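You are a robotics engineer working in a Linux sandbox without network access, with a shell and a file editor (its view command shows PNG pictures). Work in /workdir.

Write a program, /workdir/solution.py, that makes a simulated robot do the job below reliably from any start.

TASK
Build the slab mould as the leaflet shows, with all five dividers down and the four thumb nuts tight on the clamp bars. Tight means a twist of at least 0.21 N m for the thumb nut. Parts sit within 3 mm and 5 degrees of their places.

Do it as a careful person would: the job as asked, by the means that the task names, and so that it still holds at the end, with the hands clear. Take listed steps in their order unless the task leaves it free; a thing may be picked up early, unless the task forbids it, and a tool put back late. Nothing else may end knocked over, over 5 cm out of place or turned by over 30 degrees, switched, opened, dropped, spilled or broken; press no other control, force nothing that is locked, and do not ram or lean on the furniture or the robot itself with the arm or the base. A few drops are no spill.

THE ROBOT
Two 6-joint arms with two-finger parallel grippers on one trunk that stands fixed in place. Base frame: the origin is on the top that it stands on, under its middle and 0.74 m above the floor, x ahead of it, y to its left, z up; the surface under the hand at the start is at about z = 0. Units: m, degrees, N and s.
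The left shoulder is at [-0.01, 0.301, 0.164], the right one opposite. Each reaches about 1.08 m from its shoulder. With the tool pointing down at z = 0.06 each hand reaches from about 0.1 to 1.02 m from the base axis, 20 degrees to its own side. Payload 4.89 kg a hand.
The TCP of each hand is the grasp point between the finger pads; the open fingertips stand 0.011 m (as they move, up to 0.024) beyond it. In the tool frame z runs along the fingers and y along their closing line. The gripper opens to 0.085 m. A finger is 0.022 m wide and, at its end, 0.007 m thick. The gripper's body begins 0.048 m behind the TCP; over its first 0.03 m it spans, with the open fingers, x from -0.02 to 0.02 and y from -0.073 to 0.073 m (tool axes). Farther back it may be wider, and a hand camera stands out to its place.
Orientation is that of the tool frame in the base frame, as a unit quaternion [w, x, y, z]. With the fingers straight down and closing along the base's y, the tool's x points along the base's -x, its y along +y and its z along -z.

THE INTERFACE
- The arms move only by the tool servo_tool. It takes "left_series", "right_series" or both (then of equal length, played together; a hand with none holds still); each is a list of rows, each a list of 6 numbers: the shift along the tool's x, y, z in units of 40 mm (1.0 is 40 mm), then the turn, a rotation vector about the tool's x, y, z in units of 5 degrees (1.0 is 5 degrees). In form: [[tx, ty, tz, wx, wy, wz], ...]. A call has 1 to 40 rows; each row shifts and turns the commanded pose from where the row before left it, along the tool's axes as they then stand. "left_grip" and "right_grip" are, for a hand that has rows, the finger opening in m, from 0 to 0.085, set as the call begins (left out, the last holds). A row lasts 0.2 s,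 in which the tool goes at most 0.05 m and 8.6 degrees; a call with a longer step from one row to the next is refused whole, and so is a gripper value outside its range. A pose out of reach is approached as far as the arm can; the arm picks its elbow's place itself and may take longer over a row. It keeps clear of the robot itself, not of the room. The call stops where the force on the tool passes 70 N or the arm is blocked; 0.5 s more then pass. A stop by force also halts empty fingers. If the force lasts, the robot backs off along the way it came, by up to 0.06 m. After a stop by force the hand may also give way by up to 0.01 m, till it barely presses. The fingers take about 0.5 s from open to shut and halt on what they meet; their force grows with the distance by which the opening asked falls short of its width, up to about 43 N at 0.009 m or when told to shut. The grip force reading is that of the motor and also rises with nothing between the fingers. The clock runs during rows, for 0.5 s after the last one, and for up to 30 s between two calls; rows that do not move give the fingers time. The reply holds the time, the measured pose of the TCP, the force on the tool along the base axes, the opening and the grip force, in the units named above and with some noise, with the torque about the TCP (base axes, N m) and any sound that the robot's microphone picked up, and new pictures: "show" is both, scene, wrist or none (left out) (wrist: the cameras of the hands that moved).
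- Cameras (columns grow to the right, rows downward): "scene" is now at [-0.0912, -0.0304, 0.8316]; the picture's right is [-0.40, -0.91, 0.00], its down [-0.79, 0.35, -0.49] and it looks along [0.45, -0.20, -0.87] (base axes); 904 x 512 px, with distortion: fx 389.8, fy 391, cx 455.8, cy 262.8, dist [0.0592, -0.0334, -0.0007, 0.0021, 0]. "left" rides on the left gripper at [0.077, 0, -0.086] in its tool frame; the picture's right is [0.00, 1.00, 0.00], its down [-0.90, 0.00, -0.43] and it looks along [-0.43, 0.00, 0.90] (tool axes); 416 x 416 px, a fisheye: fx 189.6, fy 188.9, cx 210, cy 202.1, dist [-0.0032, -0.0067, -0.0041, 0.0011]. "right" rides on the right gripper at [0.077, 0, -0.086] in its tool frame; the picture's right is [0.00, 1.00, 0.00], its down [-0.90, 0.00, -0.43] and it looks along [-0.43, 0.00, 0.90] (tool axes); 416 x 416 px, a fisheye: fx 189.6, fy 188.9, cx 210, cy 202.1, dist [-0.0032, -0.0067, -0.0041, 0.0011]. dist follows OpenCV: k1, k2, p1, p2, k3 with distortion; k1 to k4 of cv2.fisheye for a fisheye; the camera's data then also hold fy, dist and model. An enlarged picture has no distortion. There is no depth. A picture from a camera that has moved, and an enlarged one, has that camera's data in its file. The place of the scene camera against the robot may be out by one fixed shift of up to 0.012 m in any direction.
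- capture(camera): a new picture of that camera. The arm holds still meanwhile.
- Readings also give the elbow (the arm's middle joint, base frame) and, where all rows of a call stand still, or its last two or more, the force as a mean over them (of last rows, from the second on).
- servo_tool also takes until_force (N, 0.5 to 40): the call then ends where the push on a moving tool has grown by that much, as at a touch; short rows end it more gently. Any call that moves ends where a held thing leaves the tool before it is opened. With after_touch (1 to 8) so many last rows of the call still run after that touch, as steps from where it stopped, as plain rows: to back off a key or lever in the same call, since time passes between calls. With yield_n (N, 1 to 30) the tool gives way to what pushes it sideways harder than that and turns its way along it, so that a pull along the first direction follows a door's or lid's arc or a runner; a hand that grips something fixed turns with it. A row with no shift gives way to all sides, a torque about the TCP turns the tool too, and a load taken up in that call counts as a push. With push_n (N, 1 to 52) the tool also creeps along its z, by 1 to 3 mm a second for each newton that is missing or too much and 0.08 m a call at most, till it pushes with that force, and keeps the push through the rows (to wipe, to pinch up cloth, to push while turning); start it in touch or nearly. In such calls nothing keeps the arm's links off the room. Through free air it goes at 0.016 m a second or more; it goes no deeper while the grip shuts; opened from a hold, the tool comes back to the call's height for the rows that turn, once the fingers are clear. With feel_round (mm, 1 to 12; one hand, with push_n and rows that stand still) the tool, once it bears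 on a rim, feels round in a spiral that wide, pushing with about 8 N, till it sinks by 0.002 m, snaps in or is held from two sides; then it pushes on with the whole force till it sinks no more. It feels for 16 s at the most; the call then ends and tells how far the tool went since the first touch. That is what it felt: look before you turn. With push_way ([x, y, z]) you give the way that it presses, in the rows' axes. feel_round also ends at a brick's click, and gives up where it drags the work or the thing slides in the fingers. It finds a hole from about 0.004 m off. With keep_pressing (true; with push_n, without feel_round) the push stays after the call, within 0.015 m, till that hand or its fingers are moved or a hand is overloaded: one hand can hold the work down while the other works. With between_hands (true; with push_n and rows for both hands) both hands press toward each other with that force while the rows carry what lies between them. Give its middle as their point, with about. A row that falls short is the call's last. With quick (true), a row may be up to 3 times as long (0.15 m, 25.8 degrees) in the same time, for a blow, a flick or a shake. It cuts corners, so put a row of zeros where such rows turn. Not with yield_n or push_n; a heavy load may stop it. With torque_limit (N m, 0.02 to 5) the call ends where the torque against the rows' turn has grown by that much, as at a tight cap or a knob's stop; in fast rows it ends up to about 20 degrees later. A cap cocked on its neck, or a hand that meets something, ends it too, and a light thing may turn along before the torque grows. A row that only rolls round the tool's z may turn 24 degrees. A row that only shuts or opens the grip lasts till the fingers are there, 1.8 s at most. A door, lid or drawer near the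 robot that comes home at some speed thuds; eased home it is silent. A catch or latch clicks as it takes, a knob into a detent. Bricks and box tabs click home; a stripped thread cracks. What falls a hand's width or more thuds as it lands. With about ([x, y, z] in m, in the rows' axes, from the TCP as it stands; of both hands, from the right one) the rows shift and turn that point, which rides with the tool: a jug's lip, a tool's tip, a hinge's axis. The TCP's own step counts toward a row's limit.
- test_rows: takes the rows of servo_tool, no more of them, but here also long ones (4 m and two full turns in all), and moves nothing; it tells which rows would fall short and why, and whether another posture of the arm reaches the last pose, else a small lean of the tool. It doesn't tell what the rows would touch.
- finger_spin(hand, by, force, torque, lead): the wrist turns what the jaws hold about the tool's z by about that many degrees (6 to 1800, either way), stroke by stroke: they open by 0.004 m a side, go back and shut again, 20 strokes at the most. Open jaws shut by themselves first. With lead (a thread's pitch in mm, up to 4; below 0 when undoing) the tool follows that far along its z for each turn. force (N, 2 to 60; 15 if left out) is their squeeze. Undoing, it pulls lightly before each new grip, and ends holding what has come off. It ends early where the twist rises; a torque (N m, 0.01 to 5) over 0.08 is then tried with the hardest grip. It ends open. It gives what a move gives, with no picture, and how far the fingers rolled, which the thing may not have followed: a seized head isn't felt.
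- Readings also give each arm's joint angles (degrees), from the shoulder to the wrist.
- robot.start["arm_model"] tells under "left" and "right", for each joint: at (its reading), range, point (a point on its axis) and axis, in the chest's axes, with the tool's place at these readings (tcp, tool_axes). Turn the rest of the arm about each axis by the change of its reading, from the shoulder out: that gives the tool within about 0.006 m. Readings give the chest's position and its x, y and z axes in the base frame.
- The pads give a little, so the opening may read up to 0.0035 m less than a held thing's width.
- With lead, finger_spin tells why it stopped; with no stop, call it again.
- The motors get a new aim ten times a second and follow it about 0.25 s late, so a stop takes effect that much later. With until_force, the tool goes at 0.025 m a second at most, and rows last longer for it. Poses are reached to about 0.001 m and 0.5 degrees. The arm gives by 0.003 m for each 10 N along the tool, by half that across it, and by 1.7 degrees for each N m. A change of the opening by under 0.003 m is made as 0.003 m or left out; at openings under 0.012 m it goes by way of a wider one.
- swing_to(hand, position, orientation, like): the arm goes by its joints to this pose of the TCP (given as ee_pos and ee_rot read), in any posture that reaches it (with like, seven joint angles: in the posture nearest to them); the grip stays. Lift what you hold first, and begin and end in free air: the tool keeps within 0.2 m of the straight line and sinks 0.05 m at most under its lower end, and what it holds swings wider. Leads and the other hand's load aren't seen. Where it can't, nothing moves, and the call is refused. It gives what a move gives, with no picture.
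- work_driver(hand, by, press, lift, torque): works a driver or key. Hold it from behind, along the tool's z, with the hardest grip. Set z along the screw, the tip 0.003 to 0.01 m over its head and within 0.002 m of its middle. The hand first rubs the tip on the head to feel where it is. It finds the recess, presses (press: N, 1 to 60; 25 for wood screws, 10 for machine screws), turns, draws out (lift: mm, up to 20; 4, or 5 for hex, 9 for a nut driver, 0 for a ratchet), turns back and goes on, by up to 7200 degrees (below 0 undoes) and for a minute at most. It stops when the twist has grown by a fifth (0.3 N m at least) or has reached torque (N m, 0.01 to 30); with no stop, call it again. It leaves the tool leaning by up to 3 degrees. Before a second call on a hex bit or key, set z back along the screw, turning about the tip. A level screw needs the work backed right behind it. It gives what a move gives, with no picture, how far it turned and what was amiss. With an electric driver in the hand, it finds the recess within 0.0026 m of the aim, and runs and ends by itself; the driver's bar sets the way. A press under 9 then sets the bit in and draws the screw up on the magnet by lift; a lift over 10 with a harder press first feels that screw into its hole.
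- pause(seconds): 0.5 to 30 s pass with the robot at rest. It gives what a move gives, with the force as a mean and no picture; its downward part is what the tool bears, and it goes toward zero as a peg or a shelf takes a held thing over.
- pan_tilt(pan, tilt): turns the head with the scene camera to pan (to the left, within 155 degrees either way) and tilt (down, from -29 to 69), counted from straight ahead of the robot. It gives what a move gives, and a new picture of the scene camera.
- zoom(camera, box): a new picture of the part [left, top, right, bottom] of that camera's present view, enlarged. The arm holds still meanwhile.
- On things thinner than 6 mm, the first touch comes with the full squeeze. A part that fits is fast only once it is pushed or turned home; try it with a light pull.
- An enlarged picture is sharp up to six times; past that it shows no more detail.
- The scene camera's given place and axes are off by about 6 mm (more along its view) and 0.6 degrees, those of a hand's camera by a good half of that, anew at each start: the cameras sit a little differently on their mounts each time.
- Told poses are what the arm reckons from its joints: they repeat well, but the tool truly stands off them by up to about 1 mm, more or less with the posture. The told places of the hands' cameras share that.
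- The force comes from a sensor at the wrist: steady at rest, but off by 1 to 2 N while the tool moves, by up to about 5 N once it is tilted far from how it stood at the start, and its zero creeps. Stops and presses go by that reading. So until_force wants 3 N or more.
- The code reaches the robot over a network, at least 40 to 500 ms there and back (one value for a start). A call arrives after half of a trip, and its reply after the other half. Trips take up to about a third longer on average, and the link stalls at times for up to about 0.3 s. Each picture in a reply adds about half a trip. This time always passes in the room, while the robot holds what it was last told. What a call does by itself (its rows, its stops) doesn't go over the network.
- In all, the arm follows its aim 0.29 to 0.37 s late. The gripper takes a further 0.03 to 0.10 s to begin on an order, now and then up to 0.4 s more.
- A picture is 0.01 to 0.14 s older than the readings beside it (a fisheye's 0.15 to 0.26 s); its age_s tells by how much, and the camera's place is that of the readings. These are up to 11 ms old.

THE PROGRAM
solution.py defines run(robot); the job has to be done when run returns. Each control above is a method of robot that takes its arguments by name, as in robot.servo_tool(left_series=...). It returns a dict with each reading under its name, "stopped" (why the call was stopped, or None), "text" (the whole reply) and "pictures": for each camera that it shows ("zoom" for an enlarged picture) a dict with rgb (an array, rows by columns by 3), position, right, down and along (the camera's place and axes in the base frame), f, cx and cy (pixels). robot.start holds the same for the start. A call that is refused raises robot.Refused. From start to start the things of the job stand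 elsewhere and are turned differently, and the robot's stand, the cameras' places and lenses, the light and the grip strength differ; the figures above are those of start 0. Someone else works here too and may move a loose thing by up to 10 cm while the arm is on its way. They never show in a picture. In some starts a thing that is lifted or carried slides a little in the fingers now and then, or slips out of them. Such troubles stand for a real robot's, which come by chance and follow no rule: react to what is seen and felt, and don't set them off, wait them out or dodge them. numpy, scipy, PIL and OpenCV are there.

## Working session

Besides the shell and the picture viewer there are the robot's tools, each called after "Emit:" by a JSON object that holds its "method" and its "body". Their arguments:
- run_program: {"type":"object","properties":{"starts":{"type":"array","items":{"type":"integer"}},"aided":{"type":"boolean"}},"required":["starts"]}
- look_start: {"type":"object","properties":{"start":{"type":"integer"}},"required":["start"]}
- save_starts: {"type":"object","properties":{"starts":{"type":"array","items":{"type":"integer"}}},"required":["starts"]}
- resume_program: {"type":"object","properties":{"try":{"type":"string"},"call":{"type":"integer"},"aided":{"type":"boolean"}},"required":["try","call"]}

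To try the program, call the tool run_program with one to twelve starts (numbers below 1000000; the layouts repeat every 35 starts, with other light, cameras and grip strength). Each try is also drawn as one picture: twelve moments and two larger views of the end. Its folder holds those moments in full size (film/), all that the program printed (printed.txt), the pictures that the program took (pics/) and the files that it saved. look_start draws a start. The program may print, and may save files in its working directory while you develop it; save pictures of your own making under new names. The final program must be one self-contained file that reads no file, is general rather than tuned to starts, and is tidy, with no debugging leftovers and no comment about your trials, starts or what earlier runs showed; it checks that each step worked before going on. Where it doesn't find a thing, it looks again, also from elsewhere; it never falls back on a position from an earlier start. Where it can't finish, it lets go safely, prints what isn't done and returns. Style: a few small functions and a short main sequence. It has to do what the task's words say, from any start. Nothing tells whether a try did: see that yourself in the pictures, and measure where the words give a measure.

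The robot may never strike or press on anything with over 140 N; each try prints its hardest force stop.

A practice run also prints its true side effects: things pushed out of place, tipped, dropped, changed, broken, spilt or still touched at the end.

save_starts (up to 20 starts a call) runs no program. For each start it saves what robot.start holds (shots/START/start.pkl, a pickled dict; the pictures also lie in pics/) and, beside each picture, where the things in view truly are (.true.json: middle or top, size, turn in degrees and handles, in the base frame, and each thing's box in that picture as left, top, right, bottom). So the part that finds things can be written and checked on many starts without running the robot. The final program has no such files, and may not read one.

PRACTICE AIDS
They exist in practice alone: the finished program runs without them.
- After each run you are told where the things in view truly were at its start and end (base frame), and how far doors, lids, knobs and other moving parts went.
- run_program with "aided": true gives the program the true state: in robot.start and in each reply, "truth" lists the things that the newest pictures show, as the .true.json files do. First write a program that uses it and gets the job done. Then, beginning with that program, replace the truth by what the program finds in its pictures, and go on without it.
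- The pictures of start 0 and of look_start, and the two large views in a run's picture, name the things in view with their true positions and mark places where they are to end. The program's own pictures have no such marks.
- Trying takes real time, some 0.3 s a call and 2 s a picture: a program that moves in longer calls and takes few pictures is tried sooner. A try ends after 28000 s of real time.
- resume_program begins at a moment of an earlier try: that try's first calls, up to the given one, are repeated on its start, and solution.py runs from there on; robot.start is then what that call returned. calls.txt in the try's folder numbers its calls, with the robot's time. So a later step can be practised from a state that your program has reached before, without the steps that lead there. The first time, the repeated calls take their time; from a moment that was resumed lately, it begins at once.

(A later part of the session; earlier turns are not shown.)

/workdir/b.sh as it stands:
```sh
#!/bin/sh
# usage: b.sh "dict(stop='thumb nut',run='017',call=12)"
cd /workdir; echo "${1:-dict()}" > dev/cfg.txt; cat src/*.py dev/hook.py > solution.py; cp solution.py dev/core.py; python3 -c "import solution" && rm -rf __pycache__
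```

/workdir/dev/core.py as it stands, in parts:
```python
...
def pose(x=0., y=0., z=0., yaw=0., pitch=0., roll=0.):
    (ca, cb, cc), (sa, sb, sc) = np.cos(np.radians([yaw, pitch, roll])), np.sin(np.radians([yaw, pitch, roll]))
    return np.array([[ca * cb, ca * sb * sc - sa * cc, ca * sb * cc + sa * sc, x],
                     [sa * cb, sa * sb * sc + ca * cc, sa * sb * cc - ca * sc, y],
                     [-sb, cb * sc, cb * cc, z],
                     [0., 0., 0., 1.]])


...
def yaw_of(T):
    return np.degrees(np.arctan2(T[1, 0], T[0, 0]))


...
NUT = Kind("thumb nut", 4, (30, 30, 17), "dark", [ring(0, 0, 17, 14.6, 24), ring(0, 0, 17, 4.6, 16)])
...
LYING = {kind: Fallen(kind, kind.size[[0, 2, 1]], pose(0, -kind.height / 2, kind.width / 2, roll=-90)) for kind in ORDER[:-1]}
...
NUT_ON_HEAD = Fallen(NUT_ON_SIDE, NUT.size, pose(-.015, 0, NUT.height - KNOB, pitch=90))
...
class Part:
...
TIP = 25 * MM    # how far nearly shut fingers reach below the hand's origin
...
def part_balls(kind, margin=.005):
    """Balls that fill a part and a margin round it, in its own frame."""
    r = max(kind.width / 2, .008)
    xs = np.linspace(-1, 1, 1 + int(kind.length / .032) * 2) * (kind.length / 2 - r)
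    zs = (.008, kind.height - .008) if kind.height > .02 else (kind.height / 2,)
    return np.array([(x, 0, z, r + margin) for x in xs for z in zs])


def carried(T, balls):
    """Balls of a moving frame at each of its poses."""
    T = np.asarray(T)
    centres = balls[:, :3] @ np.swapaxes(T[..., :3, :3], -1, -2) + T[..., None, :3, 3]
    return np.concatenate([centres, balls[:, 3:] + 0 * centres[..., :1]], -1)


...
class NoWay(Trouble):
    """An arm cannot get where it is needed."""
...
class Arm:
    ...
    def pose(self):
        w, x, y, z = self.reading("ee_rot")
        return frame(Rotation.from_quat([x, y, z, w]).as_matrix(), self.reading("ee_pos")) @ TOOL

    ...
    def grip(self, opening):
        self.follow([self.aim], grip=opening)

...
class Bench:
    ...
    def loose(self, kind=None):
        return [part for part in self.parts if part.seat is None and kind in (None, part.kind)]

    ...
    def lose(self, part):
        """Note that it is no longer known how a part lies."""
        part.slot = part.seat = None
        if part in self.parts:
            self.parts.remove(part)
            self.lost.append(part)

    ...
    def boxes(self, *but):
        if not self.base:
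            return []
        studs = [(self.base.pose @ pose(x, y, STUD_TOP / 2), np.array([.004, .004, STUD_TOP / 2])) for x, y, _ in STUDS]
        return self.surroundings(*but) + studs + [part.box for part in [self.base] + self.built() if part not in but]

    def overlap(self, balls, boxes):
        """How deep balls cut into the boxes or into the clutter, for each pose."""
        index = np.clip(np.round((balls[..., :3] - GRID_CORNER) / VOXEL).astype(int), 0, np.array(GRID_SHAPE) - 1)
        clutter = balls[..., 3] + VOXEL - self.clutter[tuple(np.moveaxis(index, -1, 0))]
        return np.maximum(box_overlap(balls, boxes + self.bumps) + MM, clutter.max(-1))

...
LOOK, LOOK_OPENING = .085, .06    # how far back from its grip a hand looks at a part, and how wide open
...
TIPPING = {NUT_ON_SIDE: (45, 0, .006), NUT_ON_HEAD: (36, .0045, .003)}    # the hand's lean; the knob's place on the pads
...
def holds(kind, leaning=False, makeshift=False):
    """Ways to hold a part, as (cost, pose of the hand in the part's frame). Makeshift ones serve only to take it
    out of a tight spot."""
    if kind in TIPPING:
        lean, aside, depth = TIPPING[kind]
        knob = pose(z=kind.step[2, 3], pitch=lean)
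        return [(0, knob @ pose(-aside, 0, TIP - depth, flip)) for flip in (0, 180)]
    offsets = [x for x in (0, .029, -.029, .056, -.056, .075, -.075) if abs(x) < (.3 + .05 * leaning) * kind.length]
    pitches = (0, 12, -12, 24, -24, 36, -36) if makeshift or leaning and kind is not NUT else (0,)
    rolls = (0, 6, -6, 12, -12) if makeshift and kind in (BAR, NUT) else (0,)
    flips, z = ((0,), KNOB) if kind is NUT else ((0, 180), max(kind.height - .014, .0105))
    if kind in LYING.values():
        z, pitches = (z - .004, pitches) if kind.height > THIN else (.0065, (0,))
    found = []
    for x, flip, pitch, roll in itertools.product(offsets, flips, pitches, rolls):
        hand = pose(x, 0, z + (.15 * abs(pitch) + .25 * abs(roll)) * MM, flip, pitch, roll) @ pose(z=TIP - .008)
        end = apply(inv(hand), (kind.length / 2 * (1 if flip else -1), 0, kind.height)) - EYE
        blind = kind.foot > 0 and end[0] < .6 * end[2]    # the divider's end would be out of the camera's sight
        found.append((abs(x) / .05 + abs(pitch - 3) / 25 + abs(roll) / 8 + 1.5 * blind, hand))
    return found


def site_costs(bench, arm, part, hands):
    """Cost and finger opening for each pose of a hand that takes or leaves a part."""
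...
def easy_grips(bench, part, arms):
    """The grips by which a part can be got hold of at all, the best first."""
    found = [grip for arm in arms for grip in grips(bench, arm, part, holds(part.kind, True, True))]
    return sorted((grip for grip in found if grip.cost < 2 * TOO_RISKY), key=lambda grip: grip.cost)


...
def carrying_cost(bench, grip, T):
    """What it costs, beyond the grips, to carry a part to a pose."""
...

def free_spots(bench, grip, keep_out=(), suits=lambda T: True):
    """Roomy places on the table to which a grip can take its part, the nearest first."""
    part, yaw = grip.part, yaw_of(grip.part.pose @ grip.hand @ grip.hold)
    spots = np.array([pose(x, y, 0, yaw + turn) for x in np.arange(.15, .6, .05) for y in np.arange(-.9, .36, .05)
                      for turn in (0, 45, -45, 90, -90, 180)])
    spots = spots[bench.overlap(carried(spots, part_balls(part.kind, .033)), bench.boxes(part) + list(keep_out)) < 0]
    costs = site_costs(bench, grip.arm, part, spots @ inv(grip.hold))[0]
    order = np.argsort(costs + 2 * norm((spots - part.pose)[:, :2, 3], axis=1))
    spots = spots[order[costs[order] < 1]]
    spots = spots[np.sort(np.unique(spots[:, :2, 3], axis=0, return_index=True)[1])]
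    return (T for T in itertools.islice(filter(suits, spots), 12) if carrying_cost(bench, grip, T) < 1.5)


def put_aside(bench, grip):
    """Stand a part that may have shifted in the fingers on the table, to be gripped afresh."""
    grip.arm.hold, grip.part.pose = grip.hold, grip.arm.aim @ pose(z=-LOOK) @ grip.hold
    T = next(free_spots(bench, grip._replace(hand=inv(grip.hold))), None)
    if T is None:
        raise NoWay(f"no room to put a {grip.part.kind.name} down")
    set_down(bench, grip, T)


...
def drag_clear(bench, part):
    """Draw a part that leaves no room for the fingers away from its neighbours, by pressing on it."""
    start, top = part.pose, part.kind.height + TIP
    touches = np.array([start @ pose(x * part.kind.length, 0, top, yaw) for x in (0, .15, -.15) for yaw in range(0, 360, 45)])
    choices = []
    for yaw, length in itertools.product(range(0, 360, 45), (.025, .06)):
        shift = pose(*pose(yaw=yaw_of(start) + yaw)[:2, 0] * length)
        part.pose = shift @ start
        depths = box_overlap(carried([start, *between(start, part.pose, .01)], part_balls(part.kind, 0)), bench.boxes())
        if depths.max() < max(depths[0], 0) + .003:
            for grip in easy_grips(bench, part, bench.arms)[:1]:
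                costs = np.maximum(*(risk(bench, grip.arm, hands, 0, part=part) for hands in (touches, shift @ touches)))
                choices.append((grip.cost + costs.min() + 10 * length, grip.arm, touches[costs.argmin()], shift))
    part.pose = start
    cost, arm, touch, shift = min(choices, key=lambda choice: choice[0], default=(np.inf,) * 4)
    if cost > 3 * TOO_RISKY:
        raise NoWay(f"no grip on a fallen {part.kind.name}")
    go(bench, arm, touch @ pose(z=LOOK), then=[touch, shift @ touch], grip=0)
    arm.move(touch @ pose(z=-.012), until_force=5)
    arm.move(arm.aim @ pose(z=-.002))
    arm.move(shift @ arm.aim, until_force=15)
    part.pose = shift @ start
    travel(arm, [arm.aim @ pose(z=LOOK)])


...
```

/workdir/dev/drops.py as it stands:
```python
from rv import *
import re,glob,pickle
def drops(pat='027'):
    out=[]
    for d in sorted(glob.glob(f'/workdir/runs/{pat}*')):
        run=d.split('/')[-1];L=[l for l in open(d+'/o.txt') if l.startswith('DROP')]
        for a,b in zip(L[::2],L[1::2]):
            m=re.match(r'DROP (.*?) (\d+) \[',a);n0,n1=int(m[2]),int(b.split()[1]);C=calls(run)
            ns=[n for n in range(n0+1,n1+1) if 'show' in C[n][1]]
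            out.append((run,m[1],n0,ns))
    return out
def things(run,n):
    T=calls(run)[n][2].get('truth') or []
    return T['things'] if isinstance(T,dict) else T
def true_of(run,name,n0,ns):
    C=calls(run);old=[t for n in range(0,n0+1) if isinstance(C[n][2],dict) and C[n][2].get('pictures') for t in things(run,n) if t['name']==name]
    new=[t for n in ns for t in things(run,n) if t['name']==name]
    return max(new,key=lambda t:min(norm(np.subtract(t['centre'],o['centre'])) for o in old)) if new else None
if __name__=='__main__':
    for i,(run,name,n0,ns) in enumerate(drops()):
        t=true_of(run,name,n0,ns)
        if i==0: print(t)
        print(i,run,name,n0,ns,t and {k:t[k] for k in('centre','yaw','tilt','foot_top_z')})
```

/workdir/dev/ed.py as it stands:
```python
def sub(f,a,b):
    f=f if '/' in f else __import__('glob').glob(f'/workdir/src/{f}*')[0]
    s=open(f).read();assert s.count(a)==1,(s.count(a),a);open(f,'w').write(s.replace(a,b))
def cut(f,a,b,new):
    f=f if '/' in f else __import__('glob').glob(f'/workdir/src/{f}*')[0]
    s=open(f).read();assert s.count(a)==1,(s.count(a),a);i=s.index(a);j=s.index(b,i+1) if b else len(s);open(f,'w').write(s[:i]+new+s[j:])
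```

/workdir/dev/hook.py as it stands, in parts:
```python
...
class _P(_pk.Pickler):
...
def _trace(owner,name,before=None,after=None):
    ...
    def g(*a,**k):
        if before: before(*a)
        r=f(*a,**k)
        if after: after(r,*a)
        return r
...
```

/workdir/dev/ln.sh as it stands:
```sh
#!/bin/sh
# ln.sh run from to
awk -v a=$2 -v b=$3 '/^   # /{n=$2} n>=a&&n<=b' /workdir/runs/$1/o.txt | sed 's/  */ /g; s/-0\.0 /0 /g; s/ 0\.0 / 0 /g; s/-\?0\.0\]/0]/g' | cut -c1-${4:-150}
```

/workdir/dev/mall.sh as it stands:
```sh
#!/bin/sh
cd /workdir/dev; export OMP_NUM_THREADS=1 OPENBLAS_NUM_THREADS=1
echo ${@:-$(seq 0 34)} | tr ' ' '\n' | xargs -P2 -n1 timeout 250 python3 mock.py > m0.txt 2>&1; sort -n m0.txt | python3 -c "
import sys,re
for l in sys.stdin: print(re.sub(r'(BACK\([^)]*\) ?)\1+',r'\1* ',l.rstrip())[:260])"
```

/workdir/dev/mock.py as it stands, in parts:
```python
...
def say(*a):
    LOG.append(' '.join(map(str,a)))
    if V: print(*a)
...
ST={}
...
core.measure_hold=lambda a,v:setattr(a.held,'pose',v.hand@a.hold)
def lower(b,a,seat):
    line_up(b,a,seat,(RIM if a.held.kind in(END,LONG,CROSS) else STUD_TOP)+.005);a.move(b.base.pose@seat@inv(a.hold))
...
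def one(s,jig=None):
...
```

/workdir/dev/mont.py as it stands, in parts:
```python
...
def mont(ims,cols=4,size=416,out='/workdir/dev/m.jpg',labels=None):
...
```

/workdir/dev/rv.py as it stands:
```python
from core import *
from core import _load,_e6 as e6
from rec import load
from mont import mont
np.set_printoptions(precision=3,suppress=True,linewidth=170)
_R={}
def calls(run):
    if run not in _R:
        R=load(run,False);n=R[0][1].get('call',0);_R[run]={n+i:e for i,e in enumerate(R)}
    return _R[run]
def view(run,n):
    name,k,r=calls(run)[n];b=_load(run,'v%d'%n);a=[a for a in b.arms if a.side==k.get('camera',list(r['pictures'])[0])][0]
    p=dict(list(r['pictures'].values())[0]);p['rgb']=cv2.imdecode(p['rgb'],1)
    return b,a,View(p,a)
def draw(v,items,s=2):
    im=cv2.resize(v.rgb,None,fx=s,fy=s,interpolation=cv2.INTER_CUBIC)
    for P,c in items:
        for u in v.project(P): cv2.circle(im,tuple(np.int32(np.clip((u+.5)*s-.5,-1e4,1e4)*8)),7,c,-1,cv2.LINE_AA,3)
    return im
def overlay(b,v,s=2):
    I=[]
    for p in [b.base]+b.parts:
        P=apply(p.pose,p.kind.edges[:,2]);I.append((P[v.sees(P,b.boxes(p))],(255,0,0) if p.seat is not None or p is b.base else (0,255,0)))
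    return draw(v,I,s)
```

```bash
cd /workdir/dev && python3 - <<'E'
from ed import *
sub('./mock.py','def lower(b,a,seat):','core.held_nut=lambda a,v:(v.hand@a.hold,1)\ndef lower(b,a,seat):')
sub('./mall.sh','sort -n m0.txt |','grep -v "^ " m0.txt | sort -n |')
E
cat > mk2.py <<'E'
# mock: one part of each kind lying over at its own place
import mock,core,sys
from mock import *
def seek(b,p):
    k=p.kind;T=p.pose
    while k is not k.standing: T=T@k.step;k=k.righted
    return T
core.seek=seek
P=core.pinch
def pinch(g): ST['w']=g.part.kind.width;return P(g)
core.pinch=pinch
core._trace(G,'hand_over',None,lambda r,b,a:say('HO',a.side[0],e6(r.arm.aim)))
core._trace(G,'drag_clear',lambda b,a:say('DRAG'))
GR=core.get_ready
def ready(b):
    GR(b)
    for k in KINDS:
        p=b.loose(k)[0];b.lose(p)
        p.kind=NUT_ON_HEAD if k is NUT else LYING[k]
        if k.foot: p.pose=b.base.pose@pose(z=.016)
core.get_ready=ready
for s in map(int,sys.argv[2:]):
    if s<99: KINDS=eval(sys.argv[1]);one(s)
E
./mall.sh 7 9; python3 mk2.py "[SIDE,END,CROSS,NUT]" 7 13 16 2>&1 | tail -12 | cut -c1-600
```

```text
7 OK  cpu6 rows857 SLIDEl0.8 [15, 0] 0 SETr1.9 bar SETr0.8 nut
9 OK  cpu7 rows875 SLIDEl0.3 [-15, 100] 30 SETr3.6 bar
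7 OK  cpu11 rows1288 SETl0.0 nut SETl0.2 nut HO l [387.9 43.7 253.2 | 25.0 0.0 45.0] SETr0.0 divider DRAG HO l [436.0 -137.5 257.5 | 0.0 0.0 45.0] SETr0.0 board HO l [389.6 39.8 257.5 | 25.0 0.0 45.0] SETr0.0 board SLIDEl0.8 [15, 0] 0 SETr1.9 bar SETr0.8 nut
13 BAD0 cpu1 rows190 SETl0.2 nut DRAG BACK(no grip on a fallen thumb nut) DRAG BACK(no grip on a fallen thumb nut) FAILED limit
16 BAD0 cpu2 rows338 SETl0.0 nut SETl0.6 nut HO r [500.2 -96.1 253.2 | -25.0 0.0 -45.0] SETl0.0 divider DRAG BACK(no grip on a fallen end board) DRAG BACK(no grip on a fallen end board) FAILED limit
```

```bash
cd /workdir/dev && python3 - <<'E'
from ed import *
cut('40','    if kind in TIPPING:','    offsets = [x','''    if kind in TIPPING:
        full, aside, depth = TIPPING[kind]
        return [(2.5 * (lean < full), pose(z=kind.step[2, 3], pitch=lean) @ pose(-aside * np.sign(lean), 0, TIP - depth, flip))
                for lean in (full, 0, 18, -18, -36) for flip in (0, 180)]
''')
sub('55','''    if kind in TIPPING:
        grip.part.kind, grip = kind.righted, grip._replace(hold=grip.hold @ kind.step)
    elif kind is not kind.standing:''','''    if kind in TIPPING and grip.hold[2, 0] > .5:
        grip.part.kind, grip = kind.righted, grip._replace(hold=grip.hold @ kind.step)
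    elif kind in LYING.values():''')
sub('55','(.025, .06)):','(.025, .06, .12)):')
cut('50','def put_aside','    if T is None:\n        raise NoWay(f"no room','''def put_aside(bench, grip):
    """Stand the held part on the table where it can be gripped afresh."""
    def handy(T):
        return any(other.cost < 1.5 for other in easy_grips(bench, Part(grip.part.kind, T), bench.arms))
    grip.arm.hold, grip.part.pose = grip.hold, grip.arm.aim @ pose(z=-LOOK) @ grip.hold
    T = next(free_spots(bench, grip._replace(hand=inv(grip.hold)), suits=handy), None)
''')
E
cd ..; ./b.sh "dict(run='027_start16',call=283,tag='d',stop='lost')"; cd dev; python3 mk2.py "[SIDE,END,CROSS,NUT]" 13 16 22 2 2>&1 | tail -12 | cut -c1-600
```

```text
13 BAD0 cpu4 rows397 SETl0.2 nut SETl0.3 nut HO l [387.9 43.7 253.2 | 25.0 0.0 45.0] SETr0.0 divider TOUCHr1 TOUCHr1 HO r [419.6 36.5 257.5 | 25.0 0.0 -45.0] BACK(no room to put a end board down) BACK(no room to put a end board down) FAILED limit
16 OK  cpu10 rows1141 SETl0.0 nut SETl0.6 nut HO r [500.2 -96.1 253.2 | -25.0 0.0 -45.0] SETl0.0 divider DRAG HO r [444.1 47.9 257.5 | 25.0 0.0 -45.0] SETl0.0 board DRAG HO r [268.0 37.5 257.5 | 0.0 0.0 -45.0] SETl0.0 board SLIDEr0.1 [-45, 120] -45
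22 BAD0 cpu4 rows396 SETr0.0 nut SETl0.8 nut HO r [492.0 33.2 253.2 | 0.0 0.0 -45.0] SETl0.0 divider HO r [470.4 60.2 257.5 | 25.0 0.0 -45.0] SETl0.0 board HO l [334.1 -39.5 257.5 | 25.0 0.0 45.0] BACK(no room to put a side board down) BACK(no room to put a side board down) FAILED limit
2 BAD0 cpu4 rows439 SETl0.0 nut SETl0.2 nut HO l [387.9 43.7 253.2 | 25.0 0.0 45.0] SETr0.0 divider HO r [363.0 137.5 257.5 | 0.0 0.0 -45.0] SETl0.0 board HO l [324.0 -137.5 257.5 | 0.0 0.0 45.0] BACK(no room to put a side board down) BACK(no room to put a side board down) FAILED limit
```

```bash
cd /workdir/dev && python3 - <<'E'
from ed import *
cut('50','def free_spots','def put_aside','''def free_spots(bench, grip, keep_out=(), suits=lambda T: True):
    """Places on the table to which a grip can take its part, the roomy and near ones first."""
    part, yaws = grip.part, (yaw_of(grip.part.pose @ grip.hand @ grip.hold), *range(0, 360, 30))
    for room, step in ((.033, .05), (.016, .03)):
        spots = np.array([pose(x, y, 0, yaw) for x in np.arange(.15, .65, step) for y in np.arange(-.9, .39, step) for yaw in yaws])
        spots = spots[bench.overlap(carried(spots, part_balls(part.kind, room)), bench.boxes(part) + list(keep_out)) < 0]
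        costs = site_costs(bench, grip.arm, part, spots @ inv(grip.hold))[0] if len(spots) else np.empty(0)
        order = np.argsort(costs + 2 * norm((spots - part.pose)[:, :2, 3], axis=1))
        spots = spots[order[costs[order] < 1]]
        spots = spots[np.sort(np.unique(spots[:, :2, 3], axis=0, return_index=True)[1])]
        yield from (T for T in itertools.islice(filter(suits, spots[:60]), 12) if carrying_cost(bench, grip, T) < 1.5)


''')
E
cd ..; ./b.sh "dict(run='027_start16',call=283,tag='d',stop='lost')"; cd dev; python3 mk2.py "[SIDE,END]" 13 22 2 0 1 3 2>&1 | tail -12 | cut -c1-600
```

```text
13 OK  cpu9 rows947 HO r [419.6 36.5 257.5 | 25.0 0.0 -45.0] SETl0.0 board HO l [348.1 -32.9 257.5 | 25.0 0.0 45.0] SETr0.0 board bR1.8
22 OK  cpu50 rows957 HO r [470.4 60.2 257.5 | 25.0 0.0 -45.0] SETl0.0 board HO l [389.6 39.8 257.5 | 25.0 0.0 45.0] SETr0.0 board bR2.8 SETr0.7 nut
2 OK  cpu7 rows935 HO r [363.0 137.5 257.5 | 0.0 0.0 -45.0] SETl0.0 board HO l [324.0 -137.5 257.5 | 0.0 0.0 45.0] SETr0.0 board
0 OK  cpu8 rows1005 HO l [440.4 -36.5 257.5 | 25.0 0.0 45.0] SETr0.0 board HO l [389.6 39.8 257.5 | 25.0 0.0 45.0] SETr0.0 board SLIDEl0.2 [0, 0] 15
1 OK  cpu44 rows986 DRAG HO r [470.4 60.2 257.5 | 25.0 0.0 -45.0] SETl0.0 board HO r [308.7 31.4 257.5 | 25.0 0.0 -45.0] SETl0.0 board SLIDEr0.2 [0, 60] -30 SETr0.7 nut
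3 BAD0 cpu5 rows319 DRAG HO l [402.0 -107.8 257.5 | -155.0 0.0 -45.0] SETr0.0 board BACK(the left arm has no free way) BACK(the left arm has no free way) FAILED limit
```

Emit:
{"method": "resume_program", "body": {"try": "027_start16", "call": 283, "aided": true}}

```text
start 16: the program crashed; ended at 1074 s after 340 calls; force stops 0; side effects: cure post3 tipped; cure post3 was pushed out of place; picture: runs/028_start16/film.png
truly, at the start (base frame, m): slab mould base middle [0.343, -0.338, 0.046], turned -179.0 degrees; side board middle [0.366, -0.142, 0.025], turned 0.0 degrees; end board middle [0.318, -0.025, 0.025], turned 3.0 degrees; clamp bar middle [0.35, -0.754, 0.006], turned 3.0 degrees; side board middle [0.338, -0.087, 0.025], turned 176.0 degrees; end board middle [0.309, 0.02, 0.025], turned 175.0 degrees; clamp bar middle [0.446, -0.808, 0.006], turned 4.0 degrees; long divider middle [0.29, -0.547, 0.028], turned -8.0 degrees; long divider middle [0.285, -0.58, 0.028], turned -8.0 degrees; cross divider middle [0.28, -0.612, 0.028], turned -8.0 degrees; cross divider middle [0.276, -0.645, 0.028], turned -8.0 degrees; cross divider middle [0.271, -0.678, 0.028], turned -8.0 degrees; thumb nut middle [0.564, -0.02, 0.009], turned 47.0 degrees; thumb nut middle [0.468, -0.011, 0.009], turned -56.0 degrees; thumb nut middle [0.469, -0.647, 0.009], turned -171.0 degrees; thumb nut middle [0.607, -0.69, 0.009], turned -2.0 degrees
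truly, at the end (base frame, m): 
Traceback (most recent call last):
  File "solution.py", line 1965, in run
    print('END t',R.last['time_s'],'cpu %.0f'%_time.process_time())
                  ~~~~~~^^^^^^^^^^
KeyError: 'time_s'
```

```bash
cd /workdir; grep -v "confirm" runs/028_start16/o.txt | sed 's/ F -\?[0-9].* w/ w/' | cut -c1-200 | grep -v "LOOK\|zoom" | head -80; tail -3 runs/028_start16/o.txt
```

```text
===== end board call 283 t 493.7 cpu 1
> recover thumb nut[216.6 -83.3 167.2 | 61.4 0.0 0.0]
> look_about [216.6 -83.3 167.2 | 61.4 0.0 0.0] 0.240 5
   # 284 t495 L 3  [252.8 191.3 380.9 | -30.1 0.6 -0.4] w85.2  
   # 285 t496 R 3 grip=0.085 [204.6 10.5 239.2 | 44.9 0.0 -0.1] w85.2  
   # 287 t499 R 2 grip=0.085 [193.4 -76.5 239.0 | 45.0 -0.1 0.3] w85.2  
   # 289 t501 R 2 grip=0.085 [273.9 -114.9 239.6 | 45.0 0.1 0.3] w85.2  
   # 291 t503 R 2 grip=0.085 [333.9 -50.6 239.0 | 45.0 0.3 -0.0] w85.2  
   # 293 t505 R 2 grip=0.085 [291.2 27.0 239.6 | 45.0 0.1 -0.1] w85.2  
      cands 0.65[251. -93.  73.] t0 0.65[252. -94.  73.] t0 0.65[252. -94.  69.] t0 0.65[251. -94.  73.] t0 0.64[250. -94.  69.] t0
> look_about [250.8 -92.9 73.0 | 0.0 0.0 0.0] 0.160 3
   # 295 t509 R 4 grip=0.085 [302.6 -129.5 159.5 | 39.7 0.0 0.0] w85.2  
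   # 298 t512 R 3 grip=0.085 [359.8 -13.2 159.2 | 39.8 0.3 -0.2] w85.2  
   # 301 t514 R 3 grip=0.085 [230.4 -20.8 159.6 | 39.8 -0.1 -0.3] w85.2  
      cands 0.59[251. -94.  73.] t0 0.59[251. -93.  77.] t0 0.58[252. -94.  73.] t0
      cands 0.61[252. -92.  62.] t1 0.47[252. -91.  86.] t179 0.34[ 245. -103.   73.] t88 0.33[240. -97.  73.] t90 0.32[ 259. -103.   72.] t89
      found thumb nut [30. 30. 17.] False [251.6 -91.5 62.0 | 16.1 0.6 0.0]
> take grip 0.7 right thumb nut[251.6 -91.5 62.0 | 16.1 0.6 0.0] hand[0.0 0.0 29.0 | -15.0 0.0 0.0] o44
   # 304 t518 R 5  [253.6 -91.0 175.6 | 0.9 0.7 0.1] w85.2  
   # 305 t520 R 2 grip=0.044 [252.4 -91.1 130.3 | 0.9 0.7 0.0] w44.4  
   # 306 t522 R 1 until_force=6 [252.4 -91.7 90.4 | 0.9 0.7 0.0] w44.4  
   # 308 t524 R 1 grip=0.0 [252.4 -91.7 90.6 | 0.9 0.7 0.0] w29.6  
   # 310 t530 R 2 until_force=12 [253.1 -91.2 175.7 | 0.9 0.7 0.0] w29.6  
> put_aside grip 0.7 right thumb nut[251.6 -91.5 62.0 | 16.1 0.6 0.0] hand[0.0 0.0 29.0 | -15.0 0.0 0.0] o44
> set_down grip 0.7 right thumb nut[251.6 -91.5 62.0 | 1.1 0.6 -0.2] hand[0.0 0.0 29.0 | -15.0 0.0 0.0] o44 [150.0 0.0 0.0 | 60.0 0.0 0.0]
   # 311 t533 R 9  [150.4 0.3 153.4 | 60.1 0.2 -0.0] w29.6  
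   # 312 t534 R 2  [150.5 0.3 78.7 | 60.1 0.1 -0.1] w29.6  
   # 313 t537 R 2 until_force=8 [150.6 0.8 24.5 | 60.1 0.1 -0.1] w29.6 STOP touch 
   # 315 t540 R 1 grip=0.044 [150.5 0.7 24.5 | 60.1 0.2 -0.0] w44.4  
   # 316 t540 R 1  [150.2 0.0 69.8 | 60.1 0.2 -0.0] w44.4  
   # 317 t541 R 1 grip=0.06 [150.3 0.2 109.7 | 60.1 0.0 0.0] w60.4  
===== end board call 317 t 541.4 cpu 4
> recover thumb nut[150.0 0.0 0.0 | 60.0 0.0 0.0]
> look_about [150.0 0.0 0.0 | 60.0 0.0 0.0] 0.240 5
   # 318 t544 R 7  [112.7 -124.4 380.1 | 60.0 -0.3 -0.0] w60.4  
   # 319 t546 L 6 grip=0.085 [227.8 8.2 240.5 | -58.2 0.7 -0.4] w85.2  
   # 321 t548 R 2  [60.4 -119.7 379.8 | 70.0 -0.0 -0.2] w60.4  
   # 322 t549 L 2 grip=0.085 [141.5 12.7 239.9 | -57.7 -0.1 0.1] w85.2  
   # 324 t552 R 5  [253.1 -190.0 379.7 | 29.9 0.1 0.3] w60.4  
   # 325 t553 L 2 grip=0.085 [109.5 -69.4 239.0 | -57.8 0.3 0.2] w85.2  
   # 327 t556 R 3  [320.2 -270.3 379.8 | 9.9 0.1 -0.1] w60.4  
   # 328 t557 L 2 grip=0.085 [177.6 -124.9 239.6 | -57.8 0.5 -0.1] w85.2  
   # 330 t559 L 2 grip=0.085 [252.0 -77.4 239.7 | -57.8 0.1 -0.3] w85.2  
      cands 0.67[149.  -2.   9.] t0 0.65[148.  -2.   9.] t0 0.64[148.  -2.   9.] t0 0.64[151.  -3.   9.] t0 0.63[148.  -3.   9.] t0
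> look_about [149.1 -1.5 9.0 | 0.0 0.0 0.0] 0.160 3
   # 332 t563 L 6  [329.9 98.7 379.6 | -30.1 0.0 0.1] w85.2  
   # 333 t566 R 11 grip=0.085 [106.8 40.1 159.5 | 57.7 0.3 -0.3] w85.2  
   # 336 t569 L 2  [381.8 150.8 379.4 | -19.9 0.3 -0.3] w85.2  
   # 337 t570 R 3 grip=0.085 [226.3 -10.5 159.9 | 57.6 0.2 0.1] w85.2  
   # 340 t572 R 3 grip=0.085 [210.5 118.9 159.4 | 57.6 0.4 -0.3] w85.2  
      cands 0.56[149.   0.   9.] t0 0.56[147.  -2.   9.] t0 0.55[150.  -0.   9.] t0
      cands 0.67[150.   1.  -4.] t1 0.64[150.   1.  20.] t178 0.38[143.  11.   7.] t91 0.37[139.  -5.  10.] t88 0.36[155.  11.  10.] t91
      found thumb nut [30. 30. 17.] False [150.0 0.5 -4.2 | 91.9 0.7 0.0]
===== end board call 342 t 573.5 cpu 7
> recover clamp bar[320.5 -319.9 129.0 | 62.0 0.0 0.0]
> look_about [320.5 -319.9 129.0 | 62.0 0.0 0.0] 0.240 5
   # 343 t576 L 2  [423.2 210.5 379.3 | -9.8 0.2 -0.0] w85.2  
   # 344 t580 R 15 grip=0.085 [440.3 -363.6 239.0 | 1.1 0.2 0.1] w85.2  
   # 346 t582 R 2 grip=0.085 [441.4 -274.9 238.9 | 1.1 0.3 -0.3] w85.2  
   # 348 t584 R 2 grip=0.085 [356.8 -247.8 239.3 | 1.1 0.1 -0.1] w85.2  
   # 350 t586 R 2 grip=0.085 [305.2 -318.9 239.0 | 0.8 -0.1 0.2] w85.2  
   # 352 t588 R 2 grip=0.085 [357.4 -390.4 239.5 | 0.7 0.2 0.2] w85.2  
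      cands 0.61[ 344. -371.    0.] t0 0.61[ 344. -371.    0.] t0 0.61[ 344. -371.    0.] t0 0.61[ 344. -371.    0.] t0 0.61[ 344. -371.    0.] t0
      found clamp bar [226.  24.  12.] False [344.0 -371.1 0.4 | -151.5 0.2 -0.1]
===== end board call 353 t 589.3 cpu 14
> recover cross divider[326.9 -565.9 123.3 | 7.3 0.0 0.0]
> look_about [326.9 -565.9 123.3 | 7.3 0.0 0.0] 0.240 5
   # 354 t598 R 7 grip=0.085 [351.5 -537.4 239.0 | -49.0 0.0 0.1] w85.2  
   # 356 t600 R 2 grip=0.085 [291.2 -601.5 239.1 | -48.9 -0.0 0.3] w85.2  
   # 358 t602 R 2 grip=0.085 [333.1 -678.7 238.7 | -48.9 0.3 0.0] w85.2  
   # 360 t605 R 2 grip=0.085 [421.5 -662.8 240.3 | -48.7 0.0 0.1] w85.2  
   # 362 t608 R 2 grip=0.085 [432.4 -574.9 240.8 | -48.7 -0.2 -0.1] w85.2  
      cands 0.87[ 328. -563.   24.] t88 0.86[ 328. -563.   24.] t88 0.86[ 328. -563.   24.] t88 0.86[ 328. -563.   24.] t88 0.86[ 328. -563.   24.] t88
      found cross divider [174.  44.   3.] False [329.5 -585.3 23.4 | -175.5 0.0 2.0]
> take grip 0.8 right cross divider[329.5 -585.3 23.4 | -175.5 0.0 2.0] hand[-29.0 0.0 23.5 | 180.0 0.0 0.0] o58
   # 364 t617 R 8  [358.2 -579.3 132.1 | 4.7 0.1 -1.7] w85.2  
   # 365 t618 R 2 grip=0.058 [358.0 -580.4 87.7 | 4.6 0.1 -1.7] w58.4  
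   # 366 t621 R 1 until_force=6 [358.6 -581.9 40.1 | 4.6 0.1 -1.7] w58.4  
   # 368 t624 R 1 grip=0.0 [358.6 -582.0 40.2 | 4.6 0.2 -1.7] w44.0  
   # 370 t629 R 2 until_force=12 [358.3 -579.6 124.4 | 4.6 0.1 -1.7] w44.0  
!! TROUBLE a fallen thumb nut is not to be seen
> back_off
===== end board call 623 t 1074.1 cpu 89
```

```bash
cd /workdir && cat > dev/lr.sh <<'E'
#!/bin/sh
# recovery log without the looking
/workdir/dev/ln.sh $1 $2 $3 ${4:-170} | grep -v "confirm\|zoom\|grip=0.085\|LOOK.*w85\|look_about\|=====" | grep -v "^ # [0-9]* t[0-9]* [LR] [0-9]* \[[-0-9. ]* 3[78][0-9]\.[0-9] |[^S]*$"
E
chmod +x dev/lr.sh; dev/lr.sh 028_start16 370 700 | head -90
```

```text
 # 370 t629 R 2 until_force=12 [358.3 -579.6 124.4 | 4.6 0.1 -1.7] F 0.3 0.1 -1.1 M -0.03 0.03 0.01 w44.0 
> hand_over right
 # 371 t635 R 21 [404.2 16.4 247.9 | 155.3 -0.3 -45.3] F 0.5 0.4 -2.8 M 0.19 -0.13 -0.03 w44.0 
 # 372 t636 R 1 LOOK [404.6 16.4 247.8 | 155.2 -0.2 -45.3] F 0.56 0.6 -2.94 M 0.18 -0.16 -0.05 w44.0 
 # 373 t638 L 6 grip=0.027 [498.4 71.7 314.0 | -24.8 0.2 -44.7] F -0.9 0.3 0.1 M -0.07 -0.1 0.06 w27.2 
 # 374 t642 L 2 until_force=6 [472.3 17.2 253.8 | -24.7 0.2 -44.8] F -0.5 0 0.3 M -0.01 -0.07 0.02 w27.2 
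 # 375 t643 L 1 grip=0.0 [472.4 17.4 254.1 | -24.8 0 -45.3] F -0.3 0.38 1.26 M -0.26 -0.07 -0.02 w3.2 
 # 376 t644 L 1 LOOK [472.4 17.3 254.1 | -24.8 -0.1 -45.3] F -0.22 0.74 1.37 M -0.3 -0.1 -0.06 w3.2 
 # 377 t645 R 1 grip=0.058 [404.6 16.6 247.5 | 155.2 0 -45.3] F 0.88 0.38 -3.12 M 0.18 -0.11 0.01 w57.6 
 # 378 t646 R 1 [390.9 -12.5 279.2 | 155.2 0 -45.5] F 1.2 0.9 -2.6 M 0.12 -0.08 0 w57.6 
 # 379 t647 R 1 grip=0.06 [378.8 -38.0 307.4 | 155.3 0 -45.1] F 1.2 0.8 -3.0 M 0.19 -0.1 0.02 w60.8 
> put_aside grip 0 left cross divider[329.5 -585.3 23.4 | -175.5 0 2.0] hand[32.9 0 47.0 | 0 0.0 0] o27
> set_down grip 0 left cross divider[403.4 -54.4 161.1 | -24.8 0.3 -44.9] hand[32.9 0 47.0 | 0 0.0 0] o27 [400.0 50.0 0 | -30.0 0 0]
 # 381 t654 L 6 [428.2 33.8 171.4 | -29.8 -0.1 -0.1] F -0.3 -0.1 0.5 M 0.02 -0.04 -0.01 w2.8 
 # 382 t655 L 2 [428.1 34.6 95.7 | -29.9 -0.1 -0.2] F -0.6 -0.2 1.0 M 0.04 -0.08 0.01 w2.8 
 # 383 t658 L 2 until_force=8 [428.3 34.3 46.9 | -29.9 -0.1 -0.2] F 0 -0.5 1.2 M 0.06 -0.04 0 w2.8 STOP touch 
 # 384 t659 L 1 LOOK [428.2 34.3 46.9 | -29.9 -0.1 -0.2] F -0.23 -0.29 0.69 M 0.02 -0.04 0.01 w2.8 
 # 385 t660 L 1 grip=0.017 [428.3 34.3 46.9 | -29.9 -0.1 -0.2] F -0.26 -0.29 0.55 M 0.01 -0.04 0.01 w16.8 
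 # 386 t661 L 1 [428.1 34.4 91.4 | -29.9 -0.1 -0.2] F -0.3 -0.1 0.3 M 0.03 -0.03 -0.02 w16.8 
 # 387 t663 L 1 grip=0.06 [428.2 34.5 132.5 | -29.9 -0.1 -0.2] F 0 -0.3 0.4 M 0.05 -0.01 0 w60.0 
> recover cross divider[400.0 50.0 0 | -30.0 0 0]
 # 390 t667 L 1 LOOK [412.9 -39.8 240.1 | -27.3 0.2 -0.1] F -0.07 -0.11 0.33 M 0.03 0.02 -0.01 w84.8 
 # 392 t669 L 1 LOOK [501.0 -34.6 239.5 | -27.3 0.2 -0.2] F -0.12 -0.35 0.53 M 0.04 -0.02 0 w84.8 
 # 394 t671 L 1 LOOK [522.8 50.7 239.8 | -27.3 0.2 -0.2] F -0.55 -0.69 0.52 M 0.09 -0.05 0 w84.8 
 # 398 t676 L 1 LOOK [381.2 42.0 239.8 | -27.3 0.2 -0.1] F 0.19 0.02 0.59 M -0.01 0.07 -0.02 w84.8 
 cands 0.86[402. 52. 3.] t86 0.86[402. 52. 3.] t86 0.86[402. 52. 3.] t86 0.86[402. 52. 3.] t86 0.86[402. 52. 3.] t86
 found cross divider [174. 44. 3.] False [412.4 71.6 2.6 | -29.2 0.1 3.8]
> take grip 0.1 left cross divider[412.4 71.6 2.6 | -29.2 0.1 3.8] hand[0.0 0 23.5 | 0 0.0 0] o58
 # 399 t682 L 4 [408.9 65.8 111.2 | -29.1 0.1 4.0] F 0 -0.7 1.5 M 0.1 0 0.0 w84.8 
 # 400 t683 L 2 grip=0.058 [409.6 68.8 65.9 | -29.1 0.1 4.0] F -0.1 -0.4 0.6 M 0.06 0 0.01 w58.0 
 # 401 t686 L 1 until_force=6 [411.2 71.4 21.6 | -29.1 0.1 3.9] F 0.3 0 1.6 M 0.07 0.01 0.01 w58.0 STOP touch 
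 # 402 t687 L 1 LOOK [411.2 71.4 21.6 | -29.1 0.1 4.0] F 0.11 -0.58 1.35 M 0.12 0.02 0.01 w58.0 
 # 403 t689 L 1 grip=0.0 [412.0 71.2 24.2 | -29.3 0 3.6] F -1.51 -1.25 5.65 M 0.03 0.01 0.01 w44.0 
 # 404 t690 L 1 LOOK [412.1 71.3 24.2 | -29.3 0 3.6] F -1.13 -0.86 6.22 M 0.04 0.07 0 w44.0 
 # 405 t694 L 2 until_force=12 [408.1 66.1 106.1 | -29.3 0 3.6] F 0.2 -0.6 -0.1 M 0.1 0.03 -0.01 w44.0 
> hand_over left
 # 406 t700 L 19 [431.7 96.6 245.6 | -154.8 0 44.8] F -1.3 -1.3 0.5 M 0.23 -0.11 0.13 w44.0 
 # 407 t701 L 1 LOOK [431.6 96.5 245.4 | -154.7 0.1 44.8] F -1.54 -1.16 0.4 M 0.23 -0.14 0.15 w44.0 
 # 408 t703 R 6 grip=0.027 [413.8 -10.8 310.4 | 25.2 -0.1 44.8] F 2.1 1.8 -1.3 M -0.09 0.22 0.22 w26.8 
 # 409 t707 R 2 until_force=6 [388.4 43.7 250.5 | 25.1 -0.3 44.9] F 2.2 1.4 -1.9 M -0.01 0.26 0.23 w26.8 
 # 410 t708 R 1 grip=0.0 [388.9 42.8 249.8 | 24.7 0 44.5] F 3.34 -0.52 -1.85 M -0.27 0.3 0.04 w3.2 
 # 411 t709 R 1 LOOK [388.9 42.8 249.8 | 24.7 0 44.4] F 3.69 -1.05 -1.62 M -0.32 0.32 0.07 w3.2 
 # 412 t710 L 1 grip=0.058 [432.5 96.7 244.8 | -154.7 0.1 44.6] F -1.9 -0.45 1.46 M 0.22 -0.12 0.14 w58.4 
 # 413 t711 L 1 [418.5 125.1 277.2 | -154.7 0.1 44.7] F -1.3 -0.9 0.7 M 0.21 -0.12 0.1 w58.4 
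 # 414 t712 L 1 grip=0.06 [406.2 150.6 305.6 | -154.7 0.2 44.7] F -1.4 -1.0 0.9 M 0.22 -0.12 0.13 w58.4 
> put_aside grip 0 right cross divider[412.4 71.6 2.6 | -29.2 0.1 3.8] hand[61.0 0 47.0 | 180.0 0 0] o27
> set_down grip 0 right cross divider[405.6 152.2 155.4 | -155.4 -0.2 -44.5] hand[61.0 0 47.0 | 180.0 0 0] o27 [400.0 150.0 0 | -120.0 0 0]
 # 416 t720 R 8 [369.5 99.2 177.3 | 60.5 -1.5 0.1] F 0 0.2 6.3 M 0.27 -0.22 0 w2.8 
 # 417 t721 R 2 [368.7 98.8 97.5 | 60.5 -0.6 0.1] F 0.3 0.7 -0.7 M -0.1 0.04 0.01 w2.8 
 # 418 t723 R 2 until_force=8 [368.6 99.4 61.2 | 60.5 -0.6 0.2] F -1.6 0.9 0.7 M -0.05 -0.12 0.04 w2.8 STOP touch 
 # 419 t724 R 1 LOOK [368.7 99.4 61.2 | 60.5 -0.6 0.2] F -1.04 0.75 0.33 M -0.04 -0.08 0.03 w2.8 
 # 420 t726 R 1 grip=0.017 [368.7 99.4 61.2 | 60.5 -0.6 0.2] F -0.46 0.63 -0.53 M -0.1 -0.03 0.01 w16.8 
 # 421 t726 R 1 [368.6 99.0 106.5 | 60.5 -0.7 0.3] F 0.1 0.2 -1.2 M -0.05 0.01 0 w16.8 
 # 422 t728 R 1 grip=0.06 [368.4 99.1 146.7 | 60.5 -0.6 0.1] F -0.5 0.8 -1.3 M -0.12 -0.09 0 w60.0 
> recover cross divider[400.0 150.0 0 | -120.0 0 0]
 cands 0.63[391. 154. 21.] t19 0.63[391. 154. 21.] t19 0.63[391. 154. 21.] t19 0.63[391. 154. 21.] t19 0.63[391. 154. 21.] t19
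 found cross divider [174. 3. 44.] False [391.4 154.1 21.1 | 56.3 0.1 19.4]
> take grip 0.2 right cross divider[391.4 154.1 21.1 | 56.3 0.1 19.4] hand[0.0 0 47.0 | 0 0.0 0] o17
 # 435 t755 R 9 [428.3 130.1 146.1 | 56.1 0 19.4] F 0.9 0.9 -0.6 M -0.13 0.13 0.06 w60.0 
 # 436 t757 R 2 grip=0.017 [418.0 138.5 112.2 | 56.2 -0.4 19.0] F 2.7 -1.1 19.7 M -0.28 0.05 0.13 w45.6 
 # 437 t758 R 1 until_force=6 [413.7 140.1 98.1 | 56.1 -0.2 19.3] F 1.0 1.7 -0.6 M -0.16 0.1 0.07 w48.0 STOP touch 
 # 438 t759 R 1 LOOK [414.7 139.6 98.4 | 56.1 -0.2 19.5] F 0.68 1.79 -0.95 M -0.14 0.15 0.08 w48.0 
!! TROUBLE the fingers met something beside a cross divider
> back_off
 # 439 t762 R 2 until_force=15 [414.1 139.6 150.0 | 56.1 -0.1 19.3] F 0.8 0.7 -1.4 M -0.1 0.14 0.03 w48.0 
> recover cross divider[391.4 154.1 21.1 | 56.3 0.1 19.4]
 cands 0.79[391. 153. 22.] t90 0.79[391. 153. 22.] t90 0.79[391. 153. 22.] t90 0.79[391. 153. 22.] t90 0.79[391. 153. 22.] t90
 found cross divider [174. 44. 3.] False [409.1 140.5 20.9 | -124.4 -0.1 0.2]
> take grip 0.9 right cross divider[409.1 140.5 20.9 | -124.4 -0.1 0.2] hand[29.0 0 23.5 | 180.0 0 0] o58
 # 452 t787 R 8 [393.3 117.3 129.6 | 55.5 0.2 -0.1] F 0 0.8 -1.1 M -0.11 -0.03 0 w47.6 
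 # 453 t788 R 2 grip=0.058 [392.7 116.8 84.9 | 55.5 0.2 -0.1] F -0.2 0.5 -0.8 M -0.08 -0.05 0 w58.8 
 # 454 t790 R 1 until_force=6 [393.1 117.0 36.8 | 55.5 0.2 -0.1] F -0.4 0.4 -0.7 M -0.05 -0.07 0.01 w58.0 
 # 455 t791 R 1 LOOK [393.1 117.0 36.9 | 55.5 0.2 -0.1] F -0.18 0.5 -0.75 M -0.1 -0.04 0 w58.0 
 # 456 t793 R 1 grip=0.0 [393.1 117.0 37.0 | 55.5 0.2 -0.1] F -0.12 0.35 -0.55 M -0.03 -0.04 0 w44.0 
 # 457 t794 R 1 LOOK [393.1 117.0 37.0 | 55.5 0.2 -0.1] F -0.13 0.38 -0.61 M -0.02 -0.02 0.01 w44.0 
 # 458 t798 R 2 until_force=12 [392.6 117.2 121.6 | 55.5 0.2 -0.1] F -0.5 0.6 -2.0 M -0.1 -0.1 -0.01 w44.0 
> hand_over right
 # 459 t803 R 15 [357.8 -6.9 246.1 | 154.9 0.2 -45.1] F 0.4 1.1 -2.9 M 0.11 -0.15 -0.08 w44.0 
 # 460 t804 R 1 LOOK [357.8 -6.9 246.1 | 154.9 0.1 -45.0] F 0.63 1.31 -2.98 M 0.09 -0.14 -0.08 w44.0 
 # 461 t806 L 8 grip=0.027 [338.8 99.6 314.0 | -25.2 -0.1 -45.3] F -0.3 -0.2 1.2 M 0.09 -0.1 0.01 w27.2 
 # 462 t810 L 2 until_force=6 [312.9 44.5 254.0 | -25.4 0 -45.5] F -0.9 -0.2 1.0 M 0.08 -0.14 0.06 w27.2 
 # 463 t812 L 1 grip=0.0 [313.0 44.7 253.6 | -25.1 0.2 -45.2] F -0.09 0.75 0.8 M 0.22 -0.03 0.17 w3.2 
 # 464 t812 L 1 LOOK [313.0 44.7 253.6 | -25.3 0.2 -45.2] F 0.1 1.23 0.87 M 0.23 -0.01 0.16 w3.2 
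 # 465 t814 R 1 grip=0.058 [358.0 -6.6 246.2 | 155.3 0.1 -45.0] F 0.49 0.87 -2.4 M 0.13 -0.19 -0.09 w57.6 
 # 466 t815 R 1 [344.5 -35.9 278.1 | 155.3 0.2 -45.2] F 0.9 1.4 -2.6 M 0.08 -0.09 -0.04 w57.6 
 # 467 t816 R 1 grip=0.06 [332.3 -61.4 305.9 | 155.3 0.4 -45.2] F 0.8 1.3 -3.0 M 0.11 -0.14 -0.05 w60.8 
> put_aside grip 0 left cross divider[409.1 140.5 20.9 | -124.4 -0.1 0.2] hand[-33.5 0 47.0 | 0 0.0 0] o27
> set_down grip 0 left cross divider[304.1 -54.3 160.4 | -25.1 0 -45.2] hand[-33.5 0 47.0 | 0 0.0 0] o27 [400.0 50.0 0 | -30.0 0 0]
 # 468 t818 L 6 [370.5 66.1 172.2 | -30.2 0 -0.1] F 0 -1.1 1.0 M 0.17 0.01 0 w2.8 
 # 469 t819 L 2 [370.5 66.0 97.6 | -30.2 -0.1 -0.1] F 0 -0.8 1.3 M 0.11 0.01 0 w2.8 
```

```bash
cd /workdir && dev/lr.sh 028_start16 470 700 130 | grep -v "^ # " | cut -c1-200; cd dev; cat > n1.py <<'E'
from drops import *
import sys
run=sys.argv[1];C=calls(run);ims=[];lab=[]
for n in C:
    if C[n][0]=='zoom':
        b,a,v=view(run,n);ims.append(np.uint8(255*(v.rgb[48:368,48:368]/255)**.5));lab.append(n)
mont(ims[:24],6,266,labels=lab)
E
python3 n1.py 028_start16
```

```text
> recover cross divider[400.0 50.0 0 | -30.0 0 0]
 cands 0.58[400. 48. 1.] t0 0.58[400. 48. 1.] t0 0.58[400. 48. 1.] t0 0.58[400. 48. 1.] t0 0.58[400. 48. 1.] t0
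 found cross divider [174. 3. 44.] False [400.0 48.3 1.2 | -30.3 0.2 -0.1]
> recover thumb nut[221.5 -281.3 125.0 | -58.6 0 0]
 cands 0.49[152. -15. 17.] t0 0.47[151. -15. 17.] t0 0.46[153. -17. 17.] t0 0.45[154. -14. 17.] t0 0.45[152. -16. 17.] t0
!! TROUBLE the right arm has no free way
!! TROUBLE the right arm has no free way
!! TROUBLE the right arm has no free way
!! TROUBLE the right arm has no free way
!! TROUBLE the right arm has no free way
!! TROUBLE the right arm has no free way
!! TROUBLE the right arm has no free way
!! TROUBLE the right arm has no free way
!! TROUBLE the right arm has no free way
!! TROUBLE the right arm has no free way
 cands 0.26[ 225. -318. 13.] t0 0.25[ 228. -315. 21.] t0 0.13[ 246. -317. 21.] t0 0.11[ 247. -310. 9.] t0
 cands 0.75[ 220. -317. 1.] t0 0.37[ 234. -316. 12.] t89 0.36[ 233. -321. 12.] t90 0.36[ 232. -310. 14.] t91 0.35[ 218. -319. 4.] 
 found thumb nut [30. 30. 17.] False [220.5 -317.1 1.3 | 158.2 0.2 0]
> recover long divider[341.3 -151.2 125.0 | 1.4 0 0]
 cands 0.32[ 350. -115. 43.] t69 0.32[ 349. -115. 41.] t66 0.32[ 349. -115. 41.] t67 0.31[ 321. -115. 43.] t70 0.31[ 351. -114. 44
> look_round
 cands 0.46[324. 493. 3.] t59 0.41[321. 463. 23.] t103 0.40[ 191. -191. -1.] t9 0.39[ 191. -189. 1.] t10 0.39[ 191. -189. 0.] t11
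 cands 0.41[ 311. -152. 12.] t75 0.39[ 307. -114. 36.] t80 0.36[ 310. -263. 45.] t73 0.36[ 310. -263. 45.] t73 0.36[ 310. -263. 44
!! TROUBLE a fallen long divider is not to be seen
> back_off
> recover thumb nut[530.4 -38.3 129.5 | 33.8 0 0]
 cands 0.60[ 550. -164. 13.] t0 0.59[ 551. -168. 9.] t0 0.59[ 550. -166. 9.] t0 0.57[ 551. -167. 9.] t0 0.57[ 551. -166. 13.] t0
!! TROUBLE the right arm has no free way
!! TROUBLE the right arm has no free way
!! TROUBLE the right arm has no free way
!! TROUBLE the right arm has no free way
 cands 0.44[ 550. -168. 9.] t0 0.43[ 550. -167. 9.] t0 0.41[ 549. -164. 17.] t0
 cands 0.49[ 551. -175. 16.] t91 0.43[ 549. -166. 4.] t1 0.39[ 552. -175. 13.] t91 0.38[ 549. -166. 23.] t179 0.38[ 561. -164. 7.]
> look_round
 cands 0.64[ 548. -165. 13.] t0 0.64[ 548. -164. 13.] t0 0.63[ 549. -166. 13.] t0 0.63[ 550. -165. 13.] t0 0.63[ 550. -168. 9.] t0
!! TROUBLE the right arm has no free way
!! TROUBLE the right arm has no free way
!! TROUBLE the right arm has no free way
 cands 0.44[ 550. -167. 13.] t0 0.44[ 550. -167. 9.] t0 0.43[ 549. -164. 17.] t0
 cands 0.48[ 553. -173. 18.] t88 0.34[ 550. -165. 25.] t179 0.34[ 552. -154. 17.] t89 0.33[ 550. -166. 1.] t1 0.31[ 541. -161. 9.]
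 cands 0.23[ 454. -314. 13.] t0 0.22[ 449. -309. 25.] t0 0.16[ 446. -307. 33.] t0 0.12[ 440. -331. 9.] t0
 cands 0.22[ 444. -316. 8.] t89 0.21[ 443. -310. 15.] t90 0.16[ 463. -310. 7.] t91 0.15[ 463. -316. 19.] t91 0.14[ 445. -309. 13.]
 cands 0.38[ 339. -673. 9.] t0 0.35[ 337. -673. 17.] t0 0.21[ 341. -638. 13.] t0 0.20[ 341. -638. 17.] t0 0.19[ 341. -636. 17.] t0
 cands 0.41[ 341. -667. 3.] t92 0.30[ 340. -684. 4.] t87 0.22[ 347. -669. 9.] t90 0.22[ 333. -681. 6.] t90 0.21[ 328. -676. 11.] t
 cands 0.30[ 209. -650. 13.] t0 0.22[ 210. -654. 21.] t0 0.20[ 216. -621. 21.] t0 0.19[ 215. -620. 21.] t0 0.18[ 216. -620. 21.] t
 cands 0.23[ 203. -640. 15.] t91 0.23[ 199. -647. 17.] t89 0.22[ 215. -659. 15.] t89 0.20[ 209. -651. -6.] t1 0.18[ 212. -651. 20.
!! TROUBLE a fallen thumb nut is not to be seen
> back_off
```

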